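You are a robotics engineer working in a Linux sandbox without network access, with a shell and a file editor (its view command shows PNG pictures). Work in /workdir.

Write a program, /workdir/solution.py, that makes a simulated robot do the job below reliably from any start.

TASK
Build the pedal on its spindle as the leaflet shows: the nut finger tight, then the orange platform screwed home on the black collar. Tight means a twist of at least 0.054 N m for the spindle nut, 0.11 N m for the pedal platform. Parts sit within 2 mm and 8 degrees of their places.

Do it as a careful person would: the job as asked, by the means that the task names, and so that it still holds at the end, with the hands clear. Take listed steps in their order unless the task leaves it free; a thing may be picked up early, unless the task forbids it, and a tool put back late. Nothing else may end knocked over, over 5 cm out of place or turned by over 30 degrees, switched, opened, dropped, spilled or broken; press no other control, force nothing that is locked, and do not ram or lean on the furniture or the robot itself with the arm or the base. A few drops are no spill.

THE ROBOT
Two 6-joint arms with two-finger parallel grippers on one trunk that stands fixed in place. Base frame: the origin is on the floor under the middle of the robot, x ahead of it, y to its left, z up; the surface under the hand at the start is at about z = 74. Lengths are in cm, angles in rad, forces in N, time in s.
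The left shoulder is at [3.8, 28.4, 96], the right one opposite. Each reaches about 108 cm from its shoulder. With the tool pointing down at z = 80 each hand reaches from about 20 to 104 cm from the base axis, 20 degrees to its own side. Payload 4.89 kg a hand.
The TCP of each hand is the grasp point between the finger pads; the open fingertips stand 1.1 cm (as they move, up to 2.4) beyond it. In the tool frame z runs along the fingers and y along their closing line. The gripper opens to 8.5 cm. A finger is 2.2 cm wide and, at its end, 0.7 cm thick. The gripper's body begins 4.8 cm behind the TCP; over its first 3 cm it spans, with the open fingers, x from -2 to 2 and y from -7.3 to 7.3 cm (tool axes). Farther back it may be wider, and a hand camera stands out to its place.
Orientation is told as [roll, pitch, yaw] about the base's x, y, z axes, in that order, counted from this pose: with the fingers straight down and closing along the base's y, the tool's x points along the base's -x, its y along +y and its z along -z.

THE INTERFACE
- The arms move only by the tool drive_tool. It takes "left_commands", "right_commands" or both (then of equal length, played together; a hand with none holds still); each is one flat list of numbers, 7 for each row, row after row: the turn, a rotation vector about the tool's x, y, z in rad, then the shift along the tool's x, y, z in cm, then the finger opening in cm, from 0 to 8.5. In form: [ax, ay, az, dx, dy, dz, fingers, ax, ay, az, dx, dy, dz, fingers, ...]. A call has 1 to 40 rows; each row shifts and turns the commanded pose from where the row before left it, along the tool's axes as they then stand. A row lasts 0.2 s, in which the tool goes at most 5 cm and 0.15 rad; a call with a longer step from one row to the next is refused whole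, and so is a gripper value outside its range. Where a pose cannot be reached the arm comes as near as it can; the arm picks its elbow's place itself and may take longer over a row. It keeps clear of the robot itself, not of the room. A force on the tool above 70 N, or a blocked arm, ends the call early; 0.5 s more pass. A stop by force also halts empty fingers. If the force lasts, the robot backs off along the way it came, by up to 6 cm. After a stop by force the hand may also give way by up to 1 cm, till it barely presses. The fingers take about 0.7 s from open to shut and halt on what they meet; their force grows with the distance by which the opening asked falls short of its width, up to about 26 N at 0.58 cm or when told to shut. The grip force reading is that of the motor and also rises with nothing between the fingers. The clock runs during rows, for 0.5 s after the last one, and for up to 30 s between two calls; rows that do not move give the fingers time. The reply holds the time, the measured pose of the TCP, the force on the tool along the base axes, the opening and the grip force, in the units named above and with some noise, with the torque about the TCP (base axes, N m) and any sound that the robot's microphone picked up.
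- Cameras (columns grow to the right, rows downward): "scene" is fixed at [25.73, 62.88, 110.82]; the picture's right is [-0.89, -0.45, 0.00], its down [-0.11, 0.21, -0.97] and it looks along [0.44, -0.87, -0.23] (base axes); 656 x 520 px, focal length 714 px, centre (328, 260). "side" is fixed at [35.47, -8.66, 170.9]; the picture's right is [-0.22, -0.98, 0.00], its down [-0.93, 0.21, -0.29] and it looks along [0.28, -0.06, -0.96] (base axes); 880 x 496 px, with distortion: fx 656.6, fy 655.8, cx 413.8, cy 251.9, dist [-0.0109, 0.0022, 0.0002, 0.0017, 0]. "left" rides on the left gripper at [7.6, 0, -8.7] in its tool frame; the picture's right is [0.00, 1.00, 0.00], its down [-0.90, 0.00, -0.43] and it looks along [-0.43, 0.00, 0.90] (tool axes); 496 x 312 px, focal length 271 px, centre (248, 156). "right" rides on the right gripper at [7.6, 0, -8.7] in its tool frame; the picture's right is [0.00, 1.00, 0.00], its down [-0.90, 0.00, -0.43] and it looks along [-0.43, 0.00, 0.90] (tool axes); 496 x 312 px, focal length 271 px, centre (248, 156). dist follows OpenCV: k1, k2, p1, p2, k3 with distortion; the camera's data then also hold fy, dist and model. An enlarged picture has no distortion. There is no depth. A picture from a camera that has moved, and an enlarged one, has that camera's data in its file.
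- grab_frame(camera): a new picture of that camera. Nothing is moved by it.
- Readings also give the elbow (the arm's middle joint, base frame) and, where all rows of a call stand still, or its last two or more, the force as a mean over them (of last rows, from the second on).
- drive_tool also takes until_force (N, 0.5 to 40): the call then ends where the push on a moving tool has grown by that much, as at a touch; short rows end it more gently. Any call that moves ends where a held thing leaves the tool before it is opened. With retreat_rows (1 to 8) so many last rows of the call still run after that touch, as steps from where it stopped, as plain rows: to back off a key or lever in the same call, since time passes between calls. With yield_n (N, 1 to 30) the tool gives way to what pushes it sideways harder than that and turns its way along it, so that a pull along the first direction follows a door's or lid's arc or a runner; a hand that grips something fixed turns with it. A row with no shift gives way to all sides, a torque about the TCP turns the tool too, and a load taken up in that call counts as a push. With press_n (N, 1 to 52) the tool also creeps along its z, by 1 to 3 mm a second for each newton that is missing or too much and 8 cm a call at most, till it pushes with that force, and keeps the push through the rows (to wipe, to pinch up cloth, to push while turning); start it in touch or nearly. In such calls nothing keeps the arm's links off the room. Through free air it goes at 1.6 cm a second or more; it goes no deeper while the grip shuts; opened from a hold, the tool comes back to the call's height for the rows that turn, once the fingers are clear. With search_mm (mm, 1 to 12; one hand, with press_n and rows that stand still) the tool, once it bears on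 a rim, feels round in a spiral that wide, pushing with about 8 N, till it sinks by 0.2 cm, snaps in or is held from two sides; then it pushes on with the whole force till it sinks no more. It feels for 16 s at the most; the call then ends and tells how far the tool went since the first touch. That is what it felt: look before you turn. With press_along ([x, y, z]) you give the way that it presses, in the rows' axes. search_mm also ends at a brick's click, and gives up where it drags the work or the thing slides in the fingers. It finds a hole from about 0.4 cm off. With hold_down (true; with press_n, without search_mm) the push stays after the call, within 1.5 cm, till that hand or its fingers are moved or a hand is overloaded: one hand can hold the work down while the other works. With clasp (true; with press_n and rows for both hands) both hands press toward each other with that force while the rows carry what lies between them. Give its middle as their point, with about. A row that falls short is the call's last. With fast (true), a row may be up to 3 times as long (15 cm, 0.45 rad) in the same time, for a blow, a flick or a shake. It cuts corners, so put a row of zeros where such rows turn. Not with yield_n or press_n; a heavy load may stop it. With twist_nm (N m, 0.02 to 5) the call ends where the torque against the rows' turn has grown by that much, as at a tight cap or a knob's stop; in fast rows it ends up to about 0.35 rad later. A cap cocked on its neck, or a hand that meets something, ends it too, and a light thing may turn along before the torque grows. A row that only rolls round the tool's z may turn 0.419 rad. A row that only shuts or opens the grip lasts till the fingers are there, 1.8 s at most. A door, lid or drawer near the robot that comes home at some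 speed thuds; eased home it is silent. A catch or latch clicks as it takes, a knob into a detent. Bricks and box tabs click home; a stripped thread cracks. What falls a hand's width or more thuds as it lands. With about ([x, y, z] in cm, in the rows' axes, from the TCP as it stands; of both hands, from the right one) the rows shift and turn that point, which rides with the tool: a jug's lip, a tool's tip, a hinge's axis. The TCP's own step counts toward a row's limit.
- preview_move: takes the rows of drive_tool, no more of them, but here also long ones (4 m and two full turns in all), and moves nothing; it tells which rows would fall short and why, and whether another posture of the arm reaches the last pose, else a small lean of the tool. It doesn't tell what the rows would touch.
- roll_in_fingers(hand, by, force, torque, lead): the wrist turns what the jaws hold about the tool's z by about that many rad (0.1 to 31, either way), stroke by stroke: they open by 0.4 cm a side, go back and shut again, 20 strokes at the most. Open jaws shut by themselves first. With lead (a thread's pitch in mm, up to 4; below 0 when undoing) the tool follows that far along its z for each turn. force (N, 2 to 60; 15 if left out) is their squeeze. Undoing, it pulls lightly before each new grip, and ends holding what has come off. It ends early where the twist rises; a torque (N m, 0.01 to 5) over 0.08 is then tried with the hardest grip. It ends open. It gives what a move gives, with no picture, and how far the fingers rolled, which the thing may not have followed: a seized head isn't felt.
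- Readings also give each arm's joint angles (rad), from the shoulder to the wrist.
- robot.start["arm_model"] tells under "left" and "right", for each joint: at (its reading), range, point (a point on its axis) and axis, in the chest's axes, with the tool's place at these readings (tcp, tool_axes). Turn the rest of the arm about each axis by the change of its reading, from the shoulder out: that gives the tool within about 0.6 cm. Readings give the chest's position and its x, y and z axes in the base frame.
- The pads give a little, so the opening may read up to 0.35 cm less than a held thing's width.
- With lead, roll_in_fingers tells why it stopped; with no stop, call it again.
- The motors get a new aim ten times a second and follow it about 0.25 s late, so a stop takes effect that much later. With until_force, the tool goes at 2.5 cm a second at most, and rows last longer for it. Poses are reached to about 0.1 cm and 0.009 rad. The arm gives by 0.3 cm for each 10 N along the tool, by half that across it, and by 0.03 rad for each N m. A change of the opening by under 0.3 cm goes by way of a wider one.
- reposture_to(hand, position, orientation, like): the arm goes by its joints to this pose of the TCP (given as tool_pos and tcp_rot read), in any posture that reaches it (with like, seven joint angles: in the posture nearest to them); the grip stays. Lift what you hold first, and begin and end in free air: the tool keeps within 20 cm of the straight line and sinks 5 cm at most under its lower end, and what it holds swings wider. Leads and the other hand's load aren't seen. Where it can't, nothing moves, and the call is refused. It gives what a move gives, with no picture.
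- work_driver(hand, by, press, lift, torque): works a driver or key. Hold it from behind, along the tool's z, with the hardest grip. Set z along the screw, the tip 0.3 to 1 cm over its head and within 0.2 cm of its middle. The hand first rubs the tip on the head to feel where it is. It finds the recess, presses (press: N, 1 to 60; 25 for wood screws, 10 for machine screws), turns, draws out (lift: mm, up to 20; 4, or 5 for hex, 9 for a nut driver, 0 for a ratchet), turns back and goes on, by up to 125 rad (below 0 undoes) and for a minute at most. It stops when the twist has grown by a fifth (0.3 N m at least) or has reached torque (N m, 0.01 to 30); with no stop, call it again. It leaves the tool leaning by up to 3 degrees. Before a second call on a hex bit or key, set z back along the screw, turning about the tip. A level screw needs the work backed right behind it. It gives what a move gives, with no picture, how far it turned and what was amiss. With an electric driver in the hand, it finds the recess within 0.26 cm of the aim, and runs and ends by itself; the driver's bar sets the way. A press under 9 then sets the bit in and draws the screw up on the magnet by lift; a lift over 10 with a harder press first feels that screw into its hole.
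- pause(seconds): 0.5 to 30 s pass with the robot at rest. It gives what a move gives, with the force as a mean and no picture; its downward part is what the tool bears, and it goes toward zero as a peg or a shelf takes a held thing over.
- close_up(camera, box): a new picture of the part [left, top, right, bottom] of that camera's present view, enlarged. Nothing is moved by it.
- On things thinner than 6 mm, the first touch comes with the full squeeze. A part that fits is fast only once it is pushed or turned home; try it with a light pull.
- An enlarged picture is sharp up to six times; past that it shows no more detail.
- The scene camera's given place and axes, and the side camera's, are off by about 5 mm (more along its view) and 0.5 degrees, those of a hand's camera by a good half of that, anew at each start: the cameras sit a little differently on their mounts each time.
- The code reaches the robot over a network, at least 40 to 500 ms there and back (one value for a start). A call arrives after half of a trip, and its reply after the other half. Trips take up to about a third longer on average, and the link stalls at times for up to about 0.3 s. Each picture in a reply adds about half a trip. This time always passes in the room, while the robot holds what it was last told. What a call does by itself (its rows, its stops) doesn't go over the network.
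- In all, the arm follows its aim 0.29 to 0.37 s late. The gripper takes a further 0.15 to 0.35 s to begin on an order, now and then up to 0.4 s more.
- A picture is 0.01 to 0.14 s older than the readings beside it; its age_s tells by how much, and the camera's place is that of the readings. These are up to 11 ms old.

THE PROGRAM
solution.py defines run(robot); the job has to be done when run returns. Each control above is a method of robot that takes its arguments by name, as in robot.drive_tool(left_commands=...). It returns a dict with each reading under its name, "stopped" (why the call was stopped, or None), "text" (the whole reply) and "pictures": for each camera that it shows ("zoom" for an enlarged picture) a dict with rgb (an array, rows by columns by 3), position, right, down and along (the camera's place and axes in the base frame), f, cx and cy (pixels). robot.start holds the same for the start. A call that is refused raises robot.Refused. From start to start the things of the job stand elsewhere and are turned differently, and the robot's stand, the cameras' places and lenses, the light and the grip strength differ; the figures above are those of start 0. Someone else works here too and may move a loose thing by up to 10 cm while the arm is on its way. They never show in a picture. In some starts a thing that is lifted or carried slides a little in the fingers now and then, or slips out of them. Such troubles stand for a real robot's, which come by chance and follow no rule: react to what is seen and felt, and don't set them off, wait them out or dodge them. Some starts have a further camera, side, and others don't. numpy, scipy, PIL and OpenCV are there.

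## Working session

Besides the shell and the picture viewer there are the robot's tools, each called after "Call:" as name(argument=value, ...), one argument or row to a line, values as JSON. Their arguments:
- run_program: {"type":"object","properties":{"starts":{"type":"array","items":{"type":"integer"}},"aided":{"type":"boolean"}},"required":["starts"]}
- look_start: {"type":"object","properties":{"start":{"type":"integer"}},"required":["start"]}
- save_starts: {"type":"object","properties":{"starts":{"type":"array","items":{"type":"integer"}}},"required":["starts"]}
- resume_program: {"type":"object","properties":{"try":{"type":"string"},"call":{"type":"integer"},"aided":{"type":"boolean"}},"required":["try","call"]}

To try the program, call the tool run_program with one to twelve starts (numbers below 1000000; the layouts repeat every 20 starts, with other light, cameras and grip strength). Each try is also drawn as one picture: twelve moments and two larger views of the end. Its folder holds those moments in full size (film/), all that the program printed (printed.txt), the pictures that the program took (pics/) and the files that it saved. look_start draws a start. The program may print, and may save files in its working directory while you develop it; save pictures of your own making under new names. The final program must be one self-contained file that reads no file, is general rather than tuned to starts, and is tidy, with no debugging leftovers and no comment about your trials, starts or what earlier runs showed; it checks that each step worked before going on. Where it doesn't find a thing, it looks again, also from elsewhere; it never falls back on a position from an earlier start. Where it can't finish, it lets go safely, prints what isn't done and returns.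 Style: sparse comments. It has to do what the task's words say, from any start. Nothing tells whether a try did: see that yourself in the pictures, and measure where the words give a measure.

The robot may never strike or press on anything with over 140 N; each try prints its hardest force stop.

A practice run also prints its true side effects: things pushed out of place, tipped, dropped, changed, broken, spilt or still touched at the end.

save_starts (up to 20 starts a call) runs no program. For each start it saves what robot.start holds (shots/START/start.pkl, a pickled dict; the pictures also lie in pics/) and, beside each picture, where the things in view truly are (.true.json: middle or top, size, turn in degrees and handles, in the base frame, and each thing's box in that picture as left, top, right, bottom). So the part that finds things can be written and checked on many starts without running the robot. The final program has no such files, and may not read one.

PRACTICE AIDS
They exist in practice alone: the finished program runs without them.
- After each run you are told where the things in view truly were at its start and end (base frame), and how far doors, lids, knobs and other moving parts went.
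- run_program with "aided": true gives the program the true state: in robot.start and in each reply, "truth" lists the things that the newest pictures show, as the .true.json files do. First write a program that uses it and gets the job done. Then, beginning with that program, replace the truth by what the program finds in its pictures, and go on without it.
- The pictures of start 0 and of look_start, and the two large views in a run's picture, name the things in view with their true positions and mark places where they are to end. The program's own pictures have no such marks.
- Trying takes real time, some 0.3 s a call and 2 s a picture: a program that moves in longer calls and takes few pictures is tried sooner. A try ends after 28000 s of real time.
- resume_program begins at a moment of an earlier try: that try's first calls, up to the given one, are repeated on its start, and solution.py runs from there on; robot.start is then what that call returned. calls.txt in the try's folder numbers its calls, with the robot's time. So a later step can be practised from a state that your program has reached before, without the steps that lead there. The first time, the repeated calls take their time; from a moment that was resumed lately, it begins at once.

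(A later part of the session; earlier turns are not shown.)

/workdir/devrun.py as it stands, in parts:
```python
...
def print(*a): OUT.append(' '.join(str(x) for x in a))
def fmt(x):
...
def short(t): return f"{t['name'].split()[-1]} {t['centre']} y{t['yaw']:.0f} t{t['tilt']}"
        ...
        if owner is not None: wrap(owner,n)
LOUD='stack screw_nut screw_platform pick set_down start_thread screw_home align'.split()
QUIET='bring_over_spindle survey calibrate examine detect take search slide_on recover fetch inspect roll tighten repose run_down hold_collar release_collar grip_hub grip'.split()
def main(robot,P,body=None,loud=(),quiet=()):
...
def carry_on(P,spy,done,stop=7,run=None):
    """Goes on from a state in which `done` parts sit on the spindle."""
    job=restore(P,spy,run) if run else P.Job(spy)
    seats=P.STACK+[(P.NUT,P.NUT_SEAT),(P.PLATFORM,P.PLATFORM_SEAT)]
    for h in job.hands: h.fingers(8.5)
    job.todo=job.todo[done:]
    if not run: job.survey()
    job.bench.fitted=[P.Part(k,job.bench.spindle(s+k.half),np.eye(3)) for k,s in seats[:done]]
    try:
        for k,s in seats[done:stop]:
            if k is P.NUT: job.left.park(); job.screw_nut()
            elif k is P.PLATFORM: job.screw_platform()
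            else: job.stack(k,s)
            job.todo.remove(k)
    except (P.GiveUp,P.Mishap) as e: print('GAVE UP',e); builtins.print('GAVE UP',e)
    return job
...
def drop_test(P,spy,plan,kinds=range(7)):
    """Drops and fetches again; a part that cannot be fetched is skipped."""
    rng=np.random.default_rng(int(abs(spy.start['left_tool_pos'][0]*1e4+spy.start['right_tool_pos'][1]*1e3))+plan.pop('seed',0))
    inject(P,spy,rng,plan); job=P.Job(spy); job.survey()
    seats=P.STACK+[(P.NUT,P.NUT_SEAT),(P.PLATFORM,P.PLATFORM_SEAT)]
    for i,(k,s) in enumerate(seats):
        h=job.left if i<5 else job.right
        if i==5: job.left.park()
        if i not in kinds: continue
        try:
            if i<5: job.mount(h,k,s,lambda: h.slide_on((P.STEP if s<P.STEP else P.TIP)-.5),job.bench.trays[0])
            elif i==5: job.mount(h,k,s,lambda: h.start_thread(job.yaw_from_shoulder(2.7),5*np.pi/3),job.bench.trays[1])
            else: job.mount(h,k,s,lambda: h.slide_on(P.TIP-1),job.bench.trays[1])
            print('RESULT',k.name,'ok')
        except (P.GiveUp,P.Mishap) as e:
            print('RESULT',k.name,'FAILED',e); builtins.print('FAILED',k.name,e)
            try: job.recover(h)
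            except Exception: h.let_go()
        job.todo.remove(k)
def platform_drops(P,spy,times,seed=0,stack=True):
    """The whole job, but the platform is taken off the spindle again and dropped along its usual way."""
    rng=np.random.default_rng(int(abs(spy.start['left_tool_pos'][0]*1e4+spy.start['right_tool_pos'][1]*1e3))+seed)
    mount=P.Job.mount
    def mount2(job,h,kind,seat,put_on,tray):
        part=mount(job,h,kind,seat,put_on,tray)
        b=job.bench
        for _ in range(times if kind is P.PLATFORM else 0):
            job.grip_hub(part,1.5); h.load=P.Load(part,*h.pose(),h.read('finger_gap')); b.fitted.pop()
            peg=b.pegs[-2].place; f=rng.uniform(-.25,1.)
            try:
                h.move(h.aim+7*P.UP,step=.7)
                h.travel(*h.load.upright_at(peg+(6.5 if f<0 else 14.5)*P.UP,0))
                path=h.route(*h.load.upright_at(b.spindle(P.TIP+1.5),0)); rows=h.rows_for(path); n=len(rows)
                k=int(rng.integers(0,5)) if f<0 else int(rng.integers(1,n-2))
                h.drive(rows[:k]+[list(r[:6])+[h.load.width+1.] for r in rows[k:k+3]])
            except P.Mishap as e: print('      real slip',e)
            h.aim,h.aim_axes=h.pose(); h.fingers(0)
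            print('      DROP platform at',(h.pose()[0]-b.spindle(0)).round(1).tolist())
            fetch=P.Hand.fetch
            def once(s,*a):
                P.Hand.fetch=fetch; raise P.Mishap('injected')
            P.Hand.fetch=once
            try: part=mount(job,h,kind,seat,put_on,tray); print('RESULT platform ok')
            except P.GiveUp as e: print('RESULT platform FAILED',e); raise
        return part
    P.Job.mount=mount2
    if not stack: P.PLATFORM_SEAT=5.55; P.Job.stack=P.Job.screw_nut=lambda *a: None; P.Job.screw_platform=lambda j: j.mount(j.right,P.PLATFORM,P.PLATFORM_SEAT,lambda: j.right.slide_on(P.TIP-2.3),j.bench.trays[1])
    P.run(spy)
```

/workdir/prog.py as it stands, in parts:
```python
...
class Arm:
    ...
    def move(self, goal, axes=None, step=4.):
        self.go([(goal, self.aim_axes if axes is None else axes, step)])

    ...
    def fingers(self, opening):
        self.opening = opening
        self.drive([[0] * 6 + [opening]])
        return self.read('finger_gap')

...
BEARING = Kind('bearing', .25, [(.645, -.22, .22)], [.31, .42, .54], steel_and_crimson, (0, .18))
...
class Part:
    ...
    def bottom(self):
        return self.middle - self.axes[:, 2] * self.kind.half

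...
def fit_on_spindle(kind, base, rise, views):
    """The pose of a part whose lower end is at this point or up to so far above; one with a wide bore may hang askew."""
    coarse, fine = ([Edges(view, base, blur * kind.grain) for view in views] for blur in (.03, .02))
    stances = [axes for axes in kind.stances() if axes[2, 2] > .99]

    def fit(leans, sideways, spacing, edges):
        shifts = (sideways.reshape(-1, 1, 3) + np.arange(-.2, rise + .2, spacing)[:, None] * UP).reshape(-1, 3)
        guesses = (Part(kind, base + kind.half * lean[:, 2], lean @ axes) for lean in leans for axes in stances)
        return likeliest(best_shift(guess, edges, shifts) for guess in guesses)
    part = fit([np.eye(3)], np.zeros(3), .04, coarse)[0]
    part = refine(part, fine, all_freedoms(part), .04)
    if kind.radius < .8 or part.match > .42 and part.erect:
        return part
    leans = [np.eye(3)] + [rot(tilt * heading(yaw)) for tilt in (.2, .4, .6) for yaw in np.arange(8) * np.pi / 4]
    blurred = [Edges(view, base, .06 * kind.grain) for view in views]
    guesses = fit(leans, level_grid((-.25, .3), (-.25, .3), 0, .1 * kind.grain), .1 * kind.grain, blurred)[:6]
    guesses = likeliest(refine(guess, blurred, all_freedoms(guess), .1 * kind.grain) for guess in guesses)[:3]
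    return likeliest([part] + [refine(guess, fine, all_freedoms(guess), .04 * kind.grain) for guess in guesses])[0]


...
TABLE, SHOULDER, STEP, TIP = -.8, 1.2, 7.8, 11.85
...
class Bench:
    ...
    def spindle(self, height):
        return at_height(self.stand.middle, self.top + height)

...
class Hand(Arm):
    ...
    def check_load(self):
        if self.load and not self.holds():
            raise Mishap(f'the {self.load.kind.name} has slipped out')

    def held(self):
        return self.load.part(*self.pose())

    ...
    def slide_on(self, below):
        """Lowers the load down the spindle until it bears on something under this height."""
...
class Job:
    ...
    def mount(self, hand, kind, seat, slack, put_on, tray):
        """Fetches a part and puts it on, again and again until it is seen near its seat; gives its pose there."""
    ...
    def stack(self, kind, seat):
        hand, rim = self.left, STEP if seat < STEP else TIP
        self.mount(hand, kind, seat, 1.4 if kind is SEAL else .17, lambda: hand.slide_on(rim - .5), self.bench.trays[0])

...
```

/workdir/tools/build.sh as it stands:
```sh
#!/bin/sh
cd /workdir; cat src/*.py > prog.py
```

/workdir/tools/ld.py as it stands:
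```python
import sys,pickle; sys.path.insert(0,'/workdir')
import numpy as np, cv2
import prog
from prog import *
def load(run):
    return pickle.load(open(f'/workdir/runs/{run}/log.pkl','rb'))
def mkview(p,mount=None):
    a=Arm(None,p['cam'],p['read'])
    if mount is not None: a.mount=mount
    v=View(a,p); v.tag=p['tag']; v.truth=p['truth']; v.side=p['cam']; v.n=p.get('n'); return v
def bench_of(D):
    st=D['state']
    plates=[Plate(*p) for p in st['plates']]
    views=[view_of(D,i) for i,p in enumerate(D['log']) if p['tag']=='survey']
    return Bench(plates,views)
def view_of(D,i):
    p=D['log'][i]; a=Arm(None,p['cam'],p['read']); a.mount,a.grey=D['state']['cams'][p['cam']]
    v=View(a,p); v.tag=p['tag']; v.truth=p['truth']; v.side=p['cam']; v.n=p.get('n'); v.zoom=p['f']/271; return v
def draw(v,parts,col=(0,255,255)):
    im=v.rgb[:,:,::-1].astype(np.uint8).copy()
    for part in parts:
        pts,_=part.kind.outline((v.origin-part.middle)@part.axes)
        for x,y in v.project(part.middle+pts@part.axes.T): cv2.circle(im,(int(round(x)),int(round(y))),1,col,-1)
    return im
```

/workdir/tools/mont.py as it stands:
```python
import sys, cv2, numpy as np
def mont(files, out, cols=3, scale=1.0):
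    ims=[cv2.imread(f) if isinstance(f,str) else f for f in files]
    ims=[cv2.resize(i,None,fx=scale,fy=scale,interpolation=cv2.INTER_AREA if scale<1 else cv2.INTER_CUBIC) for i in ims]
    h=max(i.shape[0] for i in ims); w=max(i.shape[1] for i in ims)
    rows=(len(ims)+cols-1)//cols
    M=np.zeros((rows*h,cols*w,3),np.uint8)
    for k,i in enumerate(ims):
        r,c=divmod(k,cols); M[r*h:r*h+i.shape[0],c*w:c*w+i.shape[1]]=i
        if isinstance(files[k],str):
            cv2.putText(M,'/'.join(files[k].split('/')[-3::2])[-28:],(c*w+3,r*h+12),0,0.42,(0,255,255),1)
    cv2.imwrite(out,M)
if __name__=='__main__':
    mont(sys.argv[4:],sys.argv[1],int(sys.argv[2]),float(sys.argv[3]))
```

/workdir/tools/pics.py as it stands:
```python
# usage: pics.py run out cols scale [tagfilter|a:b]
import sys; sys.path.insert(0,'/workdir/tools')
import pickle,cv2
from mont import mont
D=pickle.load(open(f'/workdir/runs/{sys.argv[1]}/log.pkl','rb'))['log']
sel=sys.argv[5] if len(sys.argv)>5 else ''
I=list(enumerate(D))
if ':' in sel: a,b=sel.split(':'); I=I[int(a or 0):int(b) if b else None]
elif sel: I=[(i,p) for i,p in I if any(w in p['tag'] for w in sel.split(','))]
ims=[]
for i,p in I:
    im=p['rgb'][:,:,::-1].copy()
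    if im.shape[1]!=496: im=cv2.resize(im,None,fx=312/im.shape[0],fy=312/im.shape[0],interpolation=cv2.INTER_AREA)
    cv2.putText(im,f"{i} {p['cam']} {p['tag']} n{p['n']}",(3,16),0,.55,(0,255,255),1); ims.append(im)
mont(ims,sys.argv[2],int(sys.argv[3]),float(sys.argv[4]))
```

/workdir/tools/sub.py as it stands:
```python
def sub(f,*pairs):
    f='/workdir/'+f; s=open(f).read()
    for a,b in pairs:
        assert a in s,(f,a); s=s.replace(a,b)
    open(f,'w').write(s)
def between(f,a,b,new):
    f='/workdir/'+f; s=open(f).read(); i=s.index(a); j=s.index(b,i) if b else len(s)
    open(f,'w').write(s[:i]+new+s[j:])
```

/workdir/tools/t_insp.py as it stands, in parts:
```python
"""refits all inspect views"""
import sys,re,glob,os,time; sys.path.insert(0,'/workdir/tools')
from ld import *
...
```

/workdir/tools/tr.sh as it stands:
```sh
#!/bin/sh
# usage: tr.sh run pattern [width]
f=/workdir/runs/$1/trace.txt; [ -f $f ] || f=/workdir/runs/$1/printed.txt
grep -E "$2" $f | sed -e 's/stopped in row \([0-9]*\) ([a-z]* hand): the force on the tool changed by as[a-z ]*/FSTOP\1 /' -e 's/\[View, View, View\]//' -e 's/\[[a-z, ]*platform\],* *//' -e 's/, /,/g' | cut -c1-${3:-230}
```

```bash
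cd /workdir; python - <<'EOF'
import sys; sys.path.insert(0,'/workdir/tools')
from sub import *
sub('src/40_parts.py',('''"""The pose of a part whose lower end is at this point or up to so far above; one with a wide bore may hang askew."""''','''"""The pose of a part that ends at this point or up to so far above it; one with a wide bore may hang askew."""'''))
sub('devrun.py',
("job.mount(h,k,s,lambda: h.slide_on((P.STEP if s<P.STEP else P.TIP)-.5),job.bench.trays[0])","job.stack(k,s)"),
("job.mount(h,k,s,lambda: h.start_thread","job.mount(h,k,s,99,lambda: h.start_thread"),
("job.mount(h,k,s,lambda: h.slide_on(P.TIP-1)","job.mount(h,k,s,99,lambda: h.slide_on(P.TIP-1)"),
("def mount2(job,h,kind,seat,put_on,tray):","def mount2(job,h,kind,seat,slack,put_on,tray):"),
("mount(job,h,kind,seat,put_on,tray)","mount(job,h,kind,seat,slack,put_on,tray)"),
("P.PLATFORM,P.PLATFORM_SEAT,lambda","P.PLATFORM,P.PLATFORM_SEAT,1.,lambda"),
("LOUD='stack ","LOUD='retake stack "))
open('devrun.py','a').write('''def spindle_drops(P,spy,plan,seed=0):
    """The whole job, but parts are dropped from just over the spindle's tip."""
    rng=np.random.default_rng(int(abs(spy.start['left_tool_pos'][0]*1e4+spy.start['right_tool_pos'][1]*1e3))+seed)
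    bring=P.Hand.bring_over_spindle
    def bring2(h):
        bring(h); name=h.load.kind.name
        if plan.get(name,0)>0:
            plan[name]-=1; r=.2 if h.load.kind.radius>.8 else .03
            h.move(h.aim+[*rng.uniform(-r,r,2),-rng.uniform(.3,1.3)],step=.5)
            print('      DROP',name,'at',(h.held().bottom()-h.bench.spindle(0)).round(2).tolist())
            h.fingers(h.load.width+1.); h.move(h.aim+3*P.UP); h.fingers(0); h.check_load()
    P.Hand.bring_over_spindle=bring2
    P.run(spy)
''')
EOF
sh tools/build.sh; awk 'length>120{print FILENAME": "FNR}' prog.py
cat > solution.py <<'EOF'
import sys; sys.path.insert(0,'/workdir')
import prog, devrun
def run(robot): devrun.main(robot, prog, lambda spy: devrun.spindle_drops(prog,spy,dict(seal=1,collar=1,bearing=1,sleeve=1,nut=1,platform=1)))
EOF
```

```text
(no output)
```

Call:
run_program(
  starts=[1,3,6,8,13,19],
  aided=true,
)

```text
start 1: the program ran to its end; ended at 695 s after 404 calls; force stops 0; side effects: none; picture: runs/033_start1/film.png
truly, at the start (base frame, cm): spindle seal middle [58.2, 16.5, 76.2], turned -90.0 degrees; lock collar middle [68.0, 11.5, 76.9], turned -91.0 degrees; pedal bearing middle [59.5, 12.1, 75.0], turned -84.0 degrees; pedal bearing middle [66.9, 15.8, 75.0], turned -85.0 degrees; bearing sleeve middle [63.2, 14.0, 77.1], turned -90.0 degrees; spindle nut middle [60.6, -20.1, 75.1], turned -69.0 degrees; pedal platform middle [67.7, -19.0, 81.0], turned -90.0 degrees; leaflet middle [84.2, -4.2, 87.3], turned -85.0 degrees; red plug middle [59.1, -38.6, 74.6], turned 0.0 degrees; yellow plug middle [52.7, -38.6, 74.6], turned 0.0 degrees; blue plug middle [62.3, -45.0, 74.6], turned 0.0 degrees; white plug middle [55.9, -45.0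, 74.6], turned 0.0 degrees
truly, at the end (base frame, cm): spindle seal middle [64.2, -2.0, 80.6], turned -92.0 degrees; lock collar middle [64.2, -2.0, 81.7], turned -69.0 degrees; pedal bearing middle [64.2, -2.0, 82.9], turned -102.0 degrees; pedal bearing middle [64.2, -2.0, 83.4], turned -121.0 degrees; bearing sleeve middle [63.2, 14.0, 77.1], turned -90.0 degrees; spindle nut middle [60.6, -20.1, 75.1], turned -69.0 degrees; pedal platform middle [67.7, -19.0, 81.0], turned -90.0 degrees; yellow plug middle [52.7, -38.6, 74.6], turned 0.0 degrees; red plug middle [59.1, -38.6, 74.6], turned 0.0 degrees; white plug middle [55.9, -45.0, 74.6], turned 0.0 degrees; blue plug middle [62.3, -45.0, 74.6], turned 0.0 degrees
Not done: bearing, sleeve, bearing, nut, platform (the bearing has slipped out).
END clock 695.0 calls 404 pics 78

start 3: the program ran to its end; ended at 867 s after 647 calls; force stops 0; side effects: none; picture: runs/033_start3/film.png
truly, at the start (base frame, cm): spindle seal middle [58.2, 16.5, 76.2], turned -90.0 degrees; lock collar middle [68.0, 11.5, 76.9], turned -90.0 degrees; pedal bearing middle [59.5, 12.0, 75.0], turned -87.0 degrees; pedal bearing middle [62.4, 16.9, 75.0], turned -92.0 degrees; bearing sleeve middle [63.2, 14.0, 77.1], turned -90.0 degrees; spindle nut middle [62.8, -18.1, 75.1], turned -75.0 degrees; pedal platform middle [67.7, -19.0, 81.0], turned -90.0 degrees; yellow plug middle [52.7, -38.6, 74.6], turned 0.0 degrees; red plug middle [59.1, -38.6, 74.6], turned 0.0 degrees; white plug middle [55.9, -45.0, 74.6], turned 0.0 degrees; leaflet middle [87.5, -6.1, 87.3], turned -87.0 degrees; blue plug middle [62.3, -45.0, 74.6], turned 0.0 degrees
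truly, at the end (base frame, cm): spindle seal middle [64.2, -2.0, 80.6], turned -121.0 degrees; lock collar middle [64.2, -2.0, 81.7], turned -86.0 degrees; pedal bearing middle [64.2, -2.0, 82.9], turned -177.0 degrees; pedal bearing middle [78.5, -27.9, 74.6], turned 84.0 degrees; bearing sleeve middle [64.2, -2.0, 84.3], turned -83.0 degrees; spindle nut middle [62.8, -18.1, 75.1], turned -75.0 degrees; pedal platform middle [67.7, -19.0, 81.0], turned -90.0 degrees; yellow plug middle [52.7, -38.6, 74.6], turned 0.0 degrees; red plug middle [59.1, -38.6, 74.6], turned 0.0 degrees; white plug middle [55.9, -45.0, 74.6], turned 0.0 degrees; blue plug middle [62.3, -45.0, 74.6], turned 0.0 degrees
Not done: bearing, nut, platform (no bearing is to be found where the fingers can take it).
e "/workdir/prog.py", line 198, in move
    self.go([(goal, self.aim_axes if axes is None else axes, step)])
    ~~~~~~~^^^^^^^^^^^^^^^^^^^^^^^^^^^^^^^^^^^^^^^^^^^^^^^^^^^^^^^^^
  File "/workdir/prog.py", line 195, in go
    raise Mishap('a pose is out of reach')
prog.Mishap: a pose is out of reach

END clock 867.0 calls 647 pics 154

start 6: the program ran to its end; ended at 755 s after 451 calls; force stops 0; side effects: none; picture: runs/033_start6/film.png
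truly, at the start (base frame, cm): spindle seal middle [58.2, 16.5, 76.2], turned -90.0 degrees; lock collar middle [68.0, 11.5, 76.9], turned -90.0 degrees; pedal bearing middle [57.4, 12.8, 75.0], turned -91.0 degrees; pedal bearing middle [66.6, 16.1, 75.0], turned -89.0 degrees; bearing sleeve middle [63.2, 14.0, 77.1], turned -90.0 degrees; spindle nut middle [59.7, -20.3, 75.1], turned -99.0 degrees; pedal platform middle [67.7, -19.0, 81.0], turned -90.0 degrees; yellow plug middle [52.7, -38.6, 74.6], turned 0.0 degrees; red plug middle [59.1, -38.6, 74.6], turned 0.0 degrees
truly, at the end (base frame, cm): spindle seal middle [64.2, -2.0, 80.6], turned -35.0 degrees; lock collar middle [64.2, -2.0, 81.7], turned -52.0 degrees; pedal bearing middle [64.2, -2.0, 83.4], turned -134.0 degrees; pedal bearing middle [64.2, -2.0, 82.9], turned -100.0 degrees; bearing sleeve middle [63.2, 14.0, 77.1], turned -90.0 degrees; spindle nut middle [59.7, -20.3, 75.1], turned -99.0 degrees; pedal platform middle [67.7, -19.0, 81.0], turned -90.0 degrees; yellow plug middle [52.7, -38.6, 74.6], turned 0.0 degrees; red plug middle [59.1, -38.6, 74.6], turned 0.0 degrees; white plug middle [55.9, -45.0, 74.6], turned 0.0 degrees; blue plug middle [62.3, -45.0, 74.6], turned 0.0 degrees
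Not done: bearing, sleeve, bearing, nut, platform (the bearing had to be moved first).
END clock 755.3 calls 451 pics 90

start 8: the program ran to its end; ended at 1390 s after 739 calls; force stops 0; side effects: none; picture: runs/033_start8/film.png
truly, at the start (base frame, cm): spindle seal middle [58.2, 21.5, 76.2], turned -90.0 degrees; lock collar middle [68.0, 16.5, 76.9], turned -90.0 degrees; pedal bearing middle [58.8, 17.6, 75.0], turned -93.0 degrees; pedal bearing middle [66.3, 21.1, 75.0], turned -77.0 degrees; bearing sleeve middle [63.2, 19.0, 77.1], turned -90.0 degrees; spindle nut middle [60.1, -12.5, 75.1], turned -102.0 degrees; pedal platform middle [67.7, -14.0, 81.0], turned -90.0 degrees; leaflet middle [82.1, 1.7, 87.3], turned -88.0 degrees; yellow plug middle [52.7, -33.6, 74.6], turned 0.0 degrees; red plug middle [59.1, -33.6, 74.6], turned 0.0 degrees
truly, at the end (base frame, cm): spindle seal middle [64.2, 3.0, 80.6], turned -45.0 degrees; lock collar middle [64.2, 3.0, 81.7], turned 170.0 degrees; pedal bearing middle [64.2, 3.0, 85.6], turned 169.0 degrees; pedal bearing middle [64.2, 3.0, 82.9], turned -81.0 degrees; bearing sleeve middle [64.2, 3.0, 84.3], turned -73.0 degrees; spindle nut middle [64.2, 3.0, 86.2], turned -89.0 degrees; pedal platform middle [64.2, 3.0, 86.8], turned -90.0 degrees; yellow plug middle [52.7, -33.6, 74.6], turned 0.0 degrees; red plug middle [59.1, -33.6, 74.6], turned 0.0 degrees; white plug middle [55.9, -40.0, 74.6], turned 0.0 degrees; blue plug middle [62.3, -40.0, 74.6], turned 0.0 degrees
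END clock 1389.6 calls 739 pics 128

start 13: the program ran to its end; ended at 670 s after 528 calls; force stops 0; side effects: none; picture: runs/033_start13/film.png
truly, at the start (base frame, cm): spindle seal middle [58.2, 16.5, 76.2], turned -90.0 degrees; lock collar middle [68.0, 11.5, 76.9], turned -90.0 degrees; pedal bearing middle [58.2, 11.5, 76.2], turned -90.0 degrees; pedal bearing middle [63.9, 17.0, 75.0], turned -85.0 degrees; bearing sleeve middle [63.2, 14.0, 77.1], turned -90.0 degrees; spindle nut middle [59.9, -20.9, 75.1], turned -91.0 degrees; pedal platform middle [67.7, -19.0, 81.0], turned -90.0 degrees; leaflet middle [85.0, -10.5, 87.3], turned -87.0 degrees
truly, at the end (base frame, cm): spindle seal middle [64.2, -2.0, 80.6], turned 55.0 degrees; lock collar middle [64.2, -2.0, 81.7], turned -83.0 degrees; pedal bearing middle [74.0, -2.3, 74.7], turned -169.0 degrees; pedal bearing middle [64.2, -2.0, 82.9], turned -131.0 degrees; bearing sleeve middle [72.6, -0.3, 74.5], turned -87.0 degrees; spindle nut middle [59.9, -20.9, 75.1], turned -91.0 degrees; pedal platform middle [67.7, -19.0, 81.0], turned -90.0 degrees; yellow plug middle [52.7, -38.6, 74.6], turned 0.0 degrees; red plug middle [59.1, -38.6, 74.6], turned 0.0 degrees; white plug middle [55.9, -45.0, 74.6], turned 0.0 degrees; blue plug middle [62.3, -45.0, 74.6], turned 0.0 degrees
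Not done: sleeve, bearing, nut, platform (no sleeve is to be found where the fingers can take it).
END clock 670.4 calls 528 pics 123

start 19: the program ran to its end; ended at 1103 s after 681 calls; force stops 0; side effects: none; picture: runs/033_start19/film.png
truly, at the start (base frame, cm): spindle seal middle [58.2, 21.5, 76.2], turned -90.0 degrees; lock collar middle [68.0, 16.5, 76.9], turned -90.0 degrees; pedal bearing middle [58.2, 16.5, 76.2], turned -90.0 degrees; pedal bearing middle [66.7, 20.7, 75.0], turned -93.0 degrees; bearing sleeve middle [63.2, 19.0, 77.1], turned -90.0 degrees; spindle nut middle [61.1, -14.5, 75.1], turned -84.0 degrees; pedal platform middle [67.7, -14.0, 81.0], turned -90.0 degrees; yellow plug middle [52.7, -33.6, 74.6], turned 0.0 degrees; red plug middle [59.1, -33.6, 74.6], turned 0.0 degrees; leaflet middle [87.2, 0.3, 87.3], turned -93.0 degrees; white plug middle [55.9, -40.0, 74.6], turned 0.0 degrees; blue plug middle [62.3, -40.0, 74.6], turned 0.0 degrees
truly, at the end (base frame, cm): spindle seal middle [64.2, 3.0, 80.6], turned -78.0 degrees; lock collar middle [64.2, 3.0, 81.7], turned -2.0 degrees; pedal bearing middle [64.2, 3.0, 82.9], turned -175.0 degrees; pedal bearing middle [64.2, 3.0, 85.6], turned -123.0 degrees; bearing sleeve middle [64.2, 3.0, 84.3], turned -88.0 degrees; spindle nut middle [64.2, 3.0, 86.2], turned -88.0 degrees; pedal platform middle [64.2, 3.0, 86.8], turned 90.0 degrees; yellow plug middle [52.7, -33.6, 74.6], turned 0.0 degrees; red plug middle [59.1, -33.6, 74.6], turned 0.0 degrees; white plug middle [55.9, -40.0, 74.6], turned 0.0 degrees; blue plug middle [62.3, -40.0, 74.6], turned 0.0 degrees
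END clock 1102.9 calls 681 pics 114
```

```bash
cd /workdir; for s in 1 6; do echo == $s; sh tools/tr.sh 033_start$s 'DROP|inspect|retake|RAISED|stack|take\(|search' 250 | sed -e 's/| at.*gap/gap/' | head -44; done
```

```text
== 1
n49 t75 stack(seal,5.550)
n77 t116    l.take(<seal [58.19,16.53,76.23] tilt0 yaw0 m0.60 e6.7>,G([58.19,16.53,77.98] yp(-0.00,0.00) w1.78 op2.78)) -> None gap1.81/37.5 load[0.06,0.0,1.65] bot[-5.98,18.54,1.2]
      DROP seal at [0.05,0.12,12.23]
n90 t137  l.inspect(seal,5.550) -> <seal [64.25,-1.9,82.54] tilt21 yaw-1 m0.53 e5.2> gap8.52/0.0 pic28 TRUE seal [64.2,-1.9,82.5] y-89 t22
n90 t137  l.retake(<seal [64.25,-1.9,82.54] tilt21 yaw-1 m0.53 e5.2>)
n99 t156   l.take(<seal [64.25,-1.9,82.54] tilt21 yaw-1 m0.53 e5.2>,G([64.58,-1.39,84.18] yp(0.99,0.36) w1.78 op3.18),[0.2,0.3,0.93]) -> None gap1.78/37.8 load[0.04,0.0,1.64] bot[0.05,
n99 t156  retake -> None gap1.78/37.8
n101 t165   l.search(3) -> stopped in row 2 (left hand): it sank and bears again,or is held from gap1.78/37.9 load[0.04,0.0,1.64] bot[0.04,-0.01,6.12]
n107 t174  l.inspect(seal,5.550) -> <seal [64.23,-2.0,80.6] tilt1 yaw0 m0.47 e4.3> gap8.54/0.0 pic30 TRUE seal [64.2,-2.0,80.6] y-92 t0
n107 t174 stack -> None
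n107 t174 stack(collar,5.950)
n135 t212    l.take(<collar [67.94,11.51,76.93] tilt0 yaw0 m0.51 e6.5>,G([67.94,11.51,78.57] yp(-0.00,0.00) w2.16 op3.16)) -> None gap2.22/37.5 load[0.02,0.0,1.59] bot[3.78,13.54,1.2]
      DROP collar at [-0.12,-0.07,13.08]
n148 t232  l.inspect(collar,5.950) -> <collar [64.19,-2.0,81.69] tilt2 yaw0 m0.46 e4.9> gap8.52/0.1 pic39 TRUE collar [64.2,-2.0,81.7] y-69 t0
n148 t232 stack -> None
n148 t232 stack(bearing,7.800)
n176 t270    l.take(<bearing [59.53,12.13,75.08] tilt0 yaw0 m0.71 e7.2>,G([59.53,12.13,77.31] yp(0.36,-0.00) w1.29 op2.29)) -> None gap1.28/30.7 load[0.01,0.0,2.15] bot[-4.62,14.08,0.
      DROP bearing at [0.07,0.05,12.22]
n189 t290  l.inspect(bearing,7.800) -> None gap8.51/0.1 pic48
n217 t327    l.take(<bearing [66.86,15.85,75.08] tilt0 yaw0 m0.75 e7.8>,G([66.86,15.85,77.31] yp(0.54,-0.00) w1.29 op2.29)) -> None gap1.27/38.1 load[0.03,0.0,2.15] bot[2.7,17.85,0.0]
n222 t345   l.search(3) -> stopped in row 2 (left hand): it sank and bears again,or is held from gap1.27/38.1 load[0.03,0.0,2.15] bot[-0.0,0.01,8.38]
n228 t353  l.inspect(bearing,7.800) -> <bearing [64.27,-1.98,83.37] tilt0 yaw0 m0.54 e4.3> gap8.55/0.0 pic57 TRUE bearing [64.2,-2.0,83.4] y-115 t0
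n228 t353  l.retake(<bearing [64.27,-1.98,83.37] tilt0 yaw0 m0.54 e4.3>)
n237 t370   l.take(<bearing [64.27,-1.98,83.37] tilt0 yaw0 m0.54 e4.3>,G([64.26,-1.99,85.6] yp(0.43,-0.00) w1.29 op2.69),[-0.0,-0.0,1.0]) -> None gap1.27/37.5 load[0.05,0.0,2.13] bot[0.1
n237 t370  retake -> None gap1.27/37.5
n239 t378   l.search(3) -> stopped in row 2 (left hand): it sank and bears again,or is held from gap1.27/37.8 load[0.05,0.0,2.13] bot[0.12,0.03,8.29]
n245 t386  l.inspect(bearing,7.800) -> <bearing [64.19,-1.99,83.43] tilt1 yaw-0 m0.53 e4.1> gap8.51/0.1 pic59 TRUE bearing [64.2,-2.0,83.4] y-117 t0
n245 t386  l.retake(<bearing [64.19,-1.99,83.43] tilt1 yaw-0 m0.53 e4.1>)
n254 t403   l.take(<bearing [64.19,-1.99,83.43] tilt1 yaw-0 m0.53 e4.1>,G([64.18,-2.01,85.66] yp(0.91,-0.01) w1.29 op2.69),[-0.01,-0.01,1.0]) -> None gap1.27/38.2 load[0.01,0.0,2.0
n254 t403  retake -> None gap1.27/38.2
n256 t411   l.search(3) -> stopped in row 2 (left hand): it sank and bears again,or is held from gap1.27/38.0 load[0.01,0.0,2.08] bot[0.0,0.01,8.35]
n262 t420  l.inspect(bearing,7.800) -> <bearing [64.17,-1.99,83.41] tilt0 yaw-0 m0.53 e4.2> gap8.54/0.1 pic61 TRUE bearing [64.2,-2.0,83.4] y-117 t0
n262 t420  l.retake(<bearing [64.17,-1.99,83.41] tilt0 yaw-0 m0.53 e4.2>)
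n271 t437   l.take(<bearing [64.17,-1.99,83.41] tilt0 yaw-0 m0.53 e4.2>,G([64.16,-2.0,85.64] yp(1.03,-0.01) w1.29 op2.69),[-0.0,-0.01,1.0]) -> None gap1.28/29.7 load[-0.06,0.0,2.08] 
n271 t437  retake -> None gap1.28/29.7
n273 t445   l.search(3) -> stopped in row 2 (left hand): it sank and bears again,or is held from gap1.28/30.1 load[-0.06,0.0,2.08] bot[-0.01,-0.02,8.35]
n279 t453  l.inspect(bearing,7.800) -> <bearing [64.2,-1.97,83.4] tilt0 yaw0 m0.52 e4.0> gap8.55/0.0 pic63 TRUE bearing [64.2,-2.0,83.4] y-115 t0
n279 t453  l.retake(<bearing [64.2,-1.97,83.4] tilt0 yaw0 m0.52 e4.0>)
n288 t470   l.take(<bearing [64.2,-1.97,83.4] tilt0 yaw0 m0.52 e4.0>,G([64.2,-1.99,85.63] yp(-1.30,0.01) w1.29 op2.69),[0.0,-0.01,1.0]) -> None gap1.25/38.0 load[-0.06,0.0,2.17] bot[0.04
n288 t470  retake -> None gap1.25/38.0
n290 t478   l.search(3) -> stopped in row 2 (left hand): it sank and bears again,or is held from gap1.25/38.0 load[-0.06,0.0,2.17] bot[0.03,0.03,8.32]
n296 t487  l.inspect(bearing,7.800) -> <bearing [64.17,-1.97,83.4] tilt2 yaw-0 m0.48 e3.5> gap8.53/0.0 pic65 TRUE bearing [64.2,-2.0,83.4] y-115 t0
n296 t487  l.retake(<bearing [64.17,-1.97,83.4] tilt2 yaw-0 m0.48 e3.5>)
n305 t503   l.take(<bearing [64.17,-1.97,83.4] tilt2 yaw-0 m0.48 e3.5>,G([64.1,-2.02,85.63] yp(0.65,-0.04) w1.29 op2.69),[-0.03,-0.02,1.0]) -> None gap1.29/37.5 load[-0.05,0.0,2.12] 
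== 6
n49 t83 stack(seal,5.550)
n77 t120    l.take(<seal [58.21,16.52,76.21] tilt0 yaw0 m0.56 e6.0>,G([58.21,16.52,77.96] yp(-0.00,0.00) w1.78 op2.78)) -> None gap1.78/36.9 load[0.02,0.0,1.66] bot[-5.96,18.48,1.2]
      DROP seal at [0.08,-0.05,12.98]
n90 t139  l.inspect(seal,5.550) -> <seal [64.11,-1.99,82.57] tilt24 yaw-4 m0.54 e6.1> gap8.53/0.0 pic28 TRUE seal [64.1,-2.0,82.5] y-36 t25
n90 t139  l.retake(<seal [64.11,-1.99,82.57] tilt24 yaw-4 m0.54 e6.1>)
n99 t156   l.take(<seal [64.11,-1.99,82.57] tilt24 yaw-4 m0.54 e6.1>,G([63.41,-1.96,84.18] yp(-0.04,-0.41) w1.78 op3.18),[-0.41,0.02,0.91]) -> None gap1.76/39.6 load[-0.01,0.0,1.61
n99 t156  retake -> None gap1.76/39.6
n101 t163   l.search(3) -> stopped in row 2 (left hand): it sank and bears again,or is held from gap1.76/39.7 load[-0.01,0.0,1.61] bot[0.06,0.02,7.48]
n104 t171   l.search(3) -> stopped in row 2 (left hand): it sank and bears again,or is held from gap1.76/39.0 load[-0.01,0.0,1.61] bot[0.06,0.0,7.41]
n109 t184   l.search(4) -> stopped in row 2 (left hand): it sank and bears again,or is held from gap1.76/39.2 load[-0.01,0.0,1.61] bot[0.02,0.0,6.18]
n115 t192  l.inspect(seal,5.550) -> <seal [64.27,-1.98,80.6] tilt0 yaw-0 m0.48 e4.4> gap8.52/0.1 pic30 TRUE seal [64.2,-2.0,80.6] y-35 t0
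n115 t192 stack -> None
n115 t192 stack(collar,5.950)
n143 t230    l.take(<collar [68.02,11.54,76.91] tilt0 yaw0 m0.45 e5.2>,G([68.02,11.54,78.56] yp(-0.00,0.00) w2.16 op3.16)) -> None gap2.2/38.3 load[0.03,0.0,1.55] bot[3.85,13.54,1.2]
      DROP collar at [-0.13,-0.2,12.86]
n156 t249  l.inspect(collar,5.950) -> <collar [64.17,-1.94,81.74] tilt2 yaw0 m0.48 e5.2> gap8.49/0.1 pic39 TRUE collar [64.2,-2.0,81.7] y-52 t0
n156 t249 stack -> None
n156 t249 stack(bearing,7.800)
n184 t285    l.take(<bearing [57.43,12.81,75.06] tilt0 yaw0 m0.74 e7.5>,G([57.26,13.06,77.29] yp(-0.99,0.00) w1.29 op2.29)) -> None gap1.28/42.8 load[-0.28,0.0,2.18] bot[-6.72,14.81,-0.0]
n187  l.bring_over_spindle() RAISED Mishap stopped in row 19 (left hand): the held thing left the tool; the commanded pose is now the measured one
n193 t300  l.inspect(bearing,7.800) -> None gap8.48/0.0 pic48
n221 t338    l.take(<bearing [66.64,16.05,75.06] tilt0 yaw0 m0.72 e7.3>,G([66.64,16.05,77.29] yp(0.36,-0.00) w1.29 op2.29)) -> None gap1.27/42.9 load[-0.01,0.0,2.17] bot[2.47,18.02
      DROP bearing at [0.07,-0.03,13.02]
n234 t358  l.inspect(bearing,7.800) -> None gap8.53/0.1 pic57
n262 t402    l.take(<bearing [62.65,0.58,75.06] tilt0 yaw0 m0.76 e7.8>,G([61.93,1.58,77.2] yp(2.20,0.90) w1.29 op2.29)) -> None gap1.29/42.6 load[-0.91,0.0,2.24] bot[-1.55,2.53,-0.0
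n268  l.fetch(bearing,[bearing,sleeve,nut]) RAISED Mishap the bearing had to be moved first
n298 t455    l.take(<bearing [50.2,1.54,74.26] tilt0 yaw0 m0.69 e6.9>,G([50.2,1.54,76.49] yp(-0.00,0.00) w1.29 op2.29)) -> None gap1.29/42.1 load[0.02,0.0,2.17] bot[-13.97,3.57,-0.8]
n303 t474   l.search(3) -> stopped in row 2 (left hand): it sank and bears again,or is held from gap1.29/42.7 load[0.02,0.0,2.17] bot[0.01,0.02,8.34]
n309 t482  l.inspect(bearing,7.800) -> <bearing [64.22,-1.96,83.43] tilt1 yaw-0 m0.49 e3.6> gap8.53/0.0 pic73 TRUE bearing [64.2,-2.0,83.4] y-134 t0
n309 t482  l.retake(<bearing [64.22,-1.96,83.43] tilt1 yaw-0 m0.49 e3.6>)
n318 t499   l.take(<bearing [64.22,-1.96,83.43] tilt1 yaw-0 m0.49 e3.6>,G([64.22,-1.99,85.66] yp(1.55,-0.01) w1.29 op2.69),[-0.0,-0.01,1.0]) -> None gap1.29/41.4 load[-0.03,0.0,2.16]
n318 t499  retake -> None gap1.29/41.4
n320 t506   l.search(3) -> stopped in row 2 (left hand): it sank and bears again,or is held from gap1.29/41.8 load[-0.03,0.0,2.16] bot[0.04,0.0,8.37]
n326 t516  l.inspect(bearing,7.800) -> <bearing [64.21,-1.96,83.43] tilt1 yaw-0 m0.49 e3.6> gap8.51/0.1 pic75 TRUE bearing [64.2,-2.0,83.4] y-134 t0
n326 t516  l.retake(<bearing [64.21,-1.96,83.43] tilt1 yaw-0 m0.49 e3.6>)
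n335 t532   l.take(<bearing [64.21,-1.96,83.43] tilt1 yaw-0 m0.49 e3.6>,G([64.18,-2.0,85.66] yp(1.06,-0.02) w1.29 op2.69),[-0.01,-0.02,1.0]) -> None gap1.27/42.8 load[0.01,0.0,2.11] bot[0
n335 t532  retake -> None gap1.27/42.8
n337 t539   l.search(3) -> stopped in row 2 (left hand): it sank and bears again,or is held from gap1.27/42.5 load[0.01,0.0,2.11] bot[0.04,0.01,8.37]
n343 t548  l.inspect(bearing,7.800) -> <bearing [64.2,-1.97,83.45] tilt1 yaw0 m0.48 e3.6> gap8.48/0.1 pic77 TRUE bearing [64.2,-2.0,83.4] y-133 t0
n343 t548  l.retake(<bearing [64.2,-1.97,83.45] tilt1 yaw0 m0.48 e3.6>)
n352 t566   l.take(<bearing [64.2,-1.97,83.45] tilt1 yaw0 m0.48 e3.6>,G([64.2,-1.94,85.68] yp(1.56,0.01) w1.29 op2.69),[0.0,0.01,1.0]) -> None gap1.28/33.6 load[0.0,0.0,2.08] bot[0.03,
n352 t566  retake -> None gap1.28/33.6
n354 t573   l.search(3) -> stopped in row 2 (left hand): it sank and bears again,or is held from gap1.28/33.8 load[0.0,0.0,2.08] bot[0.03,0.02,8.39]
n360 t582  l.inspect(bearing,7.800) -> <bearing [64.2,-1.98,83.42] tilt1 yaw-0 m0.49 e3.6> gap8.52/0.0 pic79 TRUE bearing [64.2,-2.0,83.4] y-132 t0
```

```bash
cd /workdir; python tools/pics.py 033_start1 /tmp/a.png 2 1 47:49; python tools/pics.py 033_start6 /tmp/b.png 4 1 inspect; python - <<'EOF'
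import sys; sys.path.insert(0,'/workdir/tools')
from ld import *
from devrun import short,fmt
for run,i in (('033_start1',48),('033_start6',48),('033_start6',57)):
    D=load(run); b=bench_of(D); vs=[view_of(D,j) for j in (i-1,i)]
    print([short(t) for t in vs[-1].truth if 'bearing' in t['name']], fmt(fit_on_spindle(BEARING,b.spindle(7.8),TIP-7.8,vs)))
EOF
```

```text
['bearing [64.3, -1.9, 86.7] y-98 t25', 'bearing [66.9, 15.8, 75.0] y-85 t0', 'sleeve [63.2, 14.0, 77.1] y-90 t0'] <bearing [64.21, -1.94, 86.51] tilt5 yaw0 m0.15 e-0.7>
['bearing [62.6, 0.6, 75.0] y-44 t0', 'bearing [66.6, 16.1, 75.0] y-89 t0', 'sleeve [63.2, 14.0, 77.1] y-90 t0'] <bearing [64.13, -1.97, 82.88] tilt7 yaw0 m0.07 e-1.5>
['bearing [62.6, 0.6, 75.0] y-44 t0', 'bearing [64.2, -2.2, 86.7] y-112 t40', 'sleeve [63.2, 14.0, 77.1] y-90 t0'] <bearing [64.14, -1.93, 82.89] tilt8 yaw-0 m0.07 e-1.5>
```

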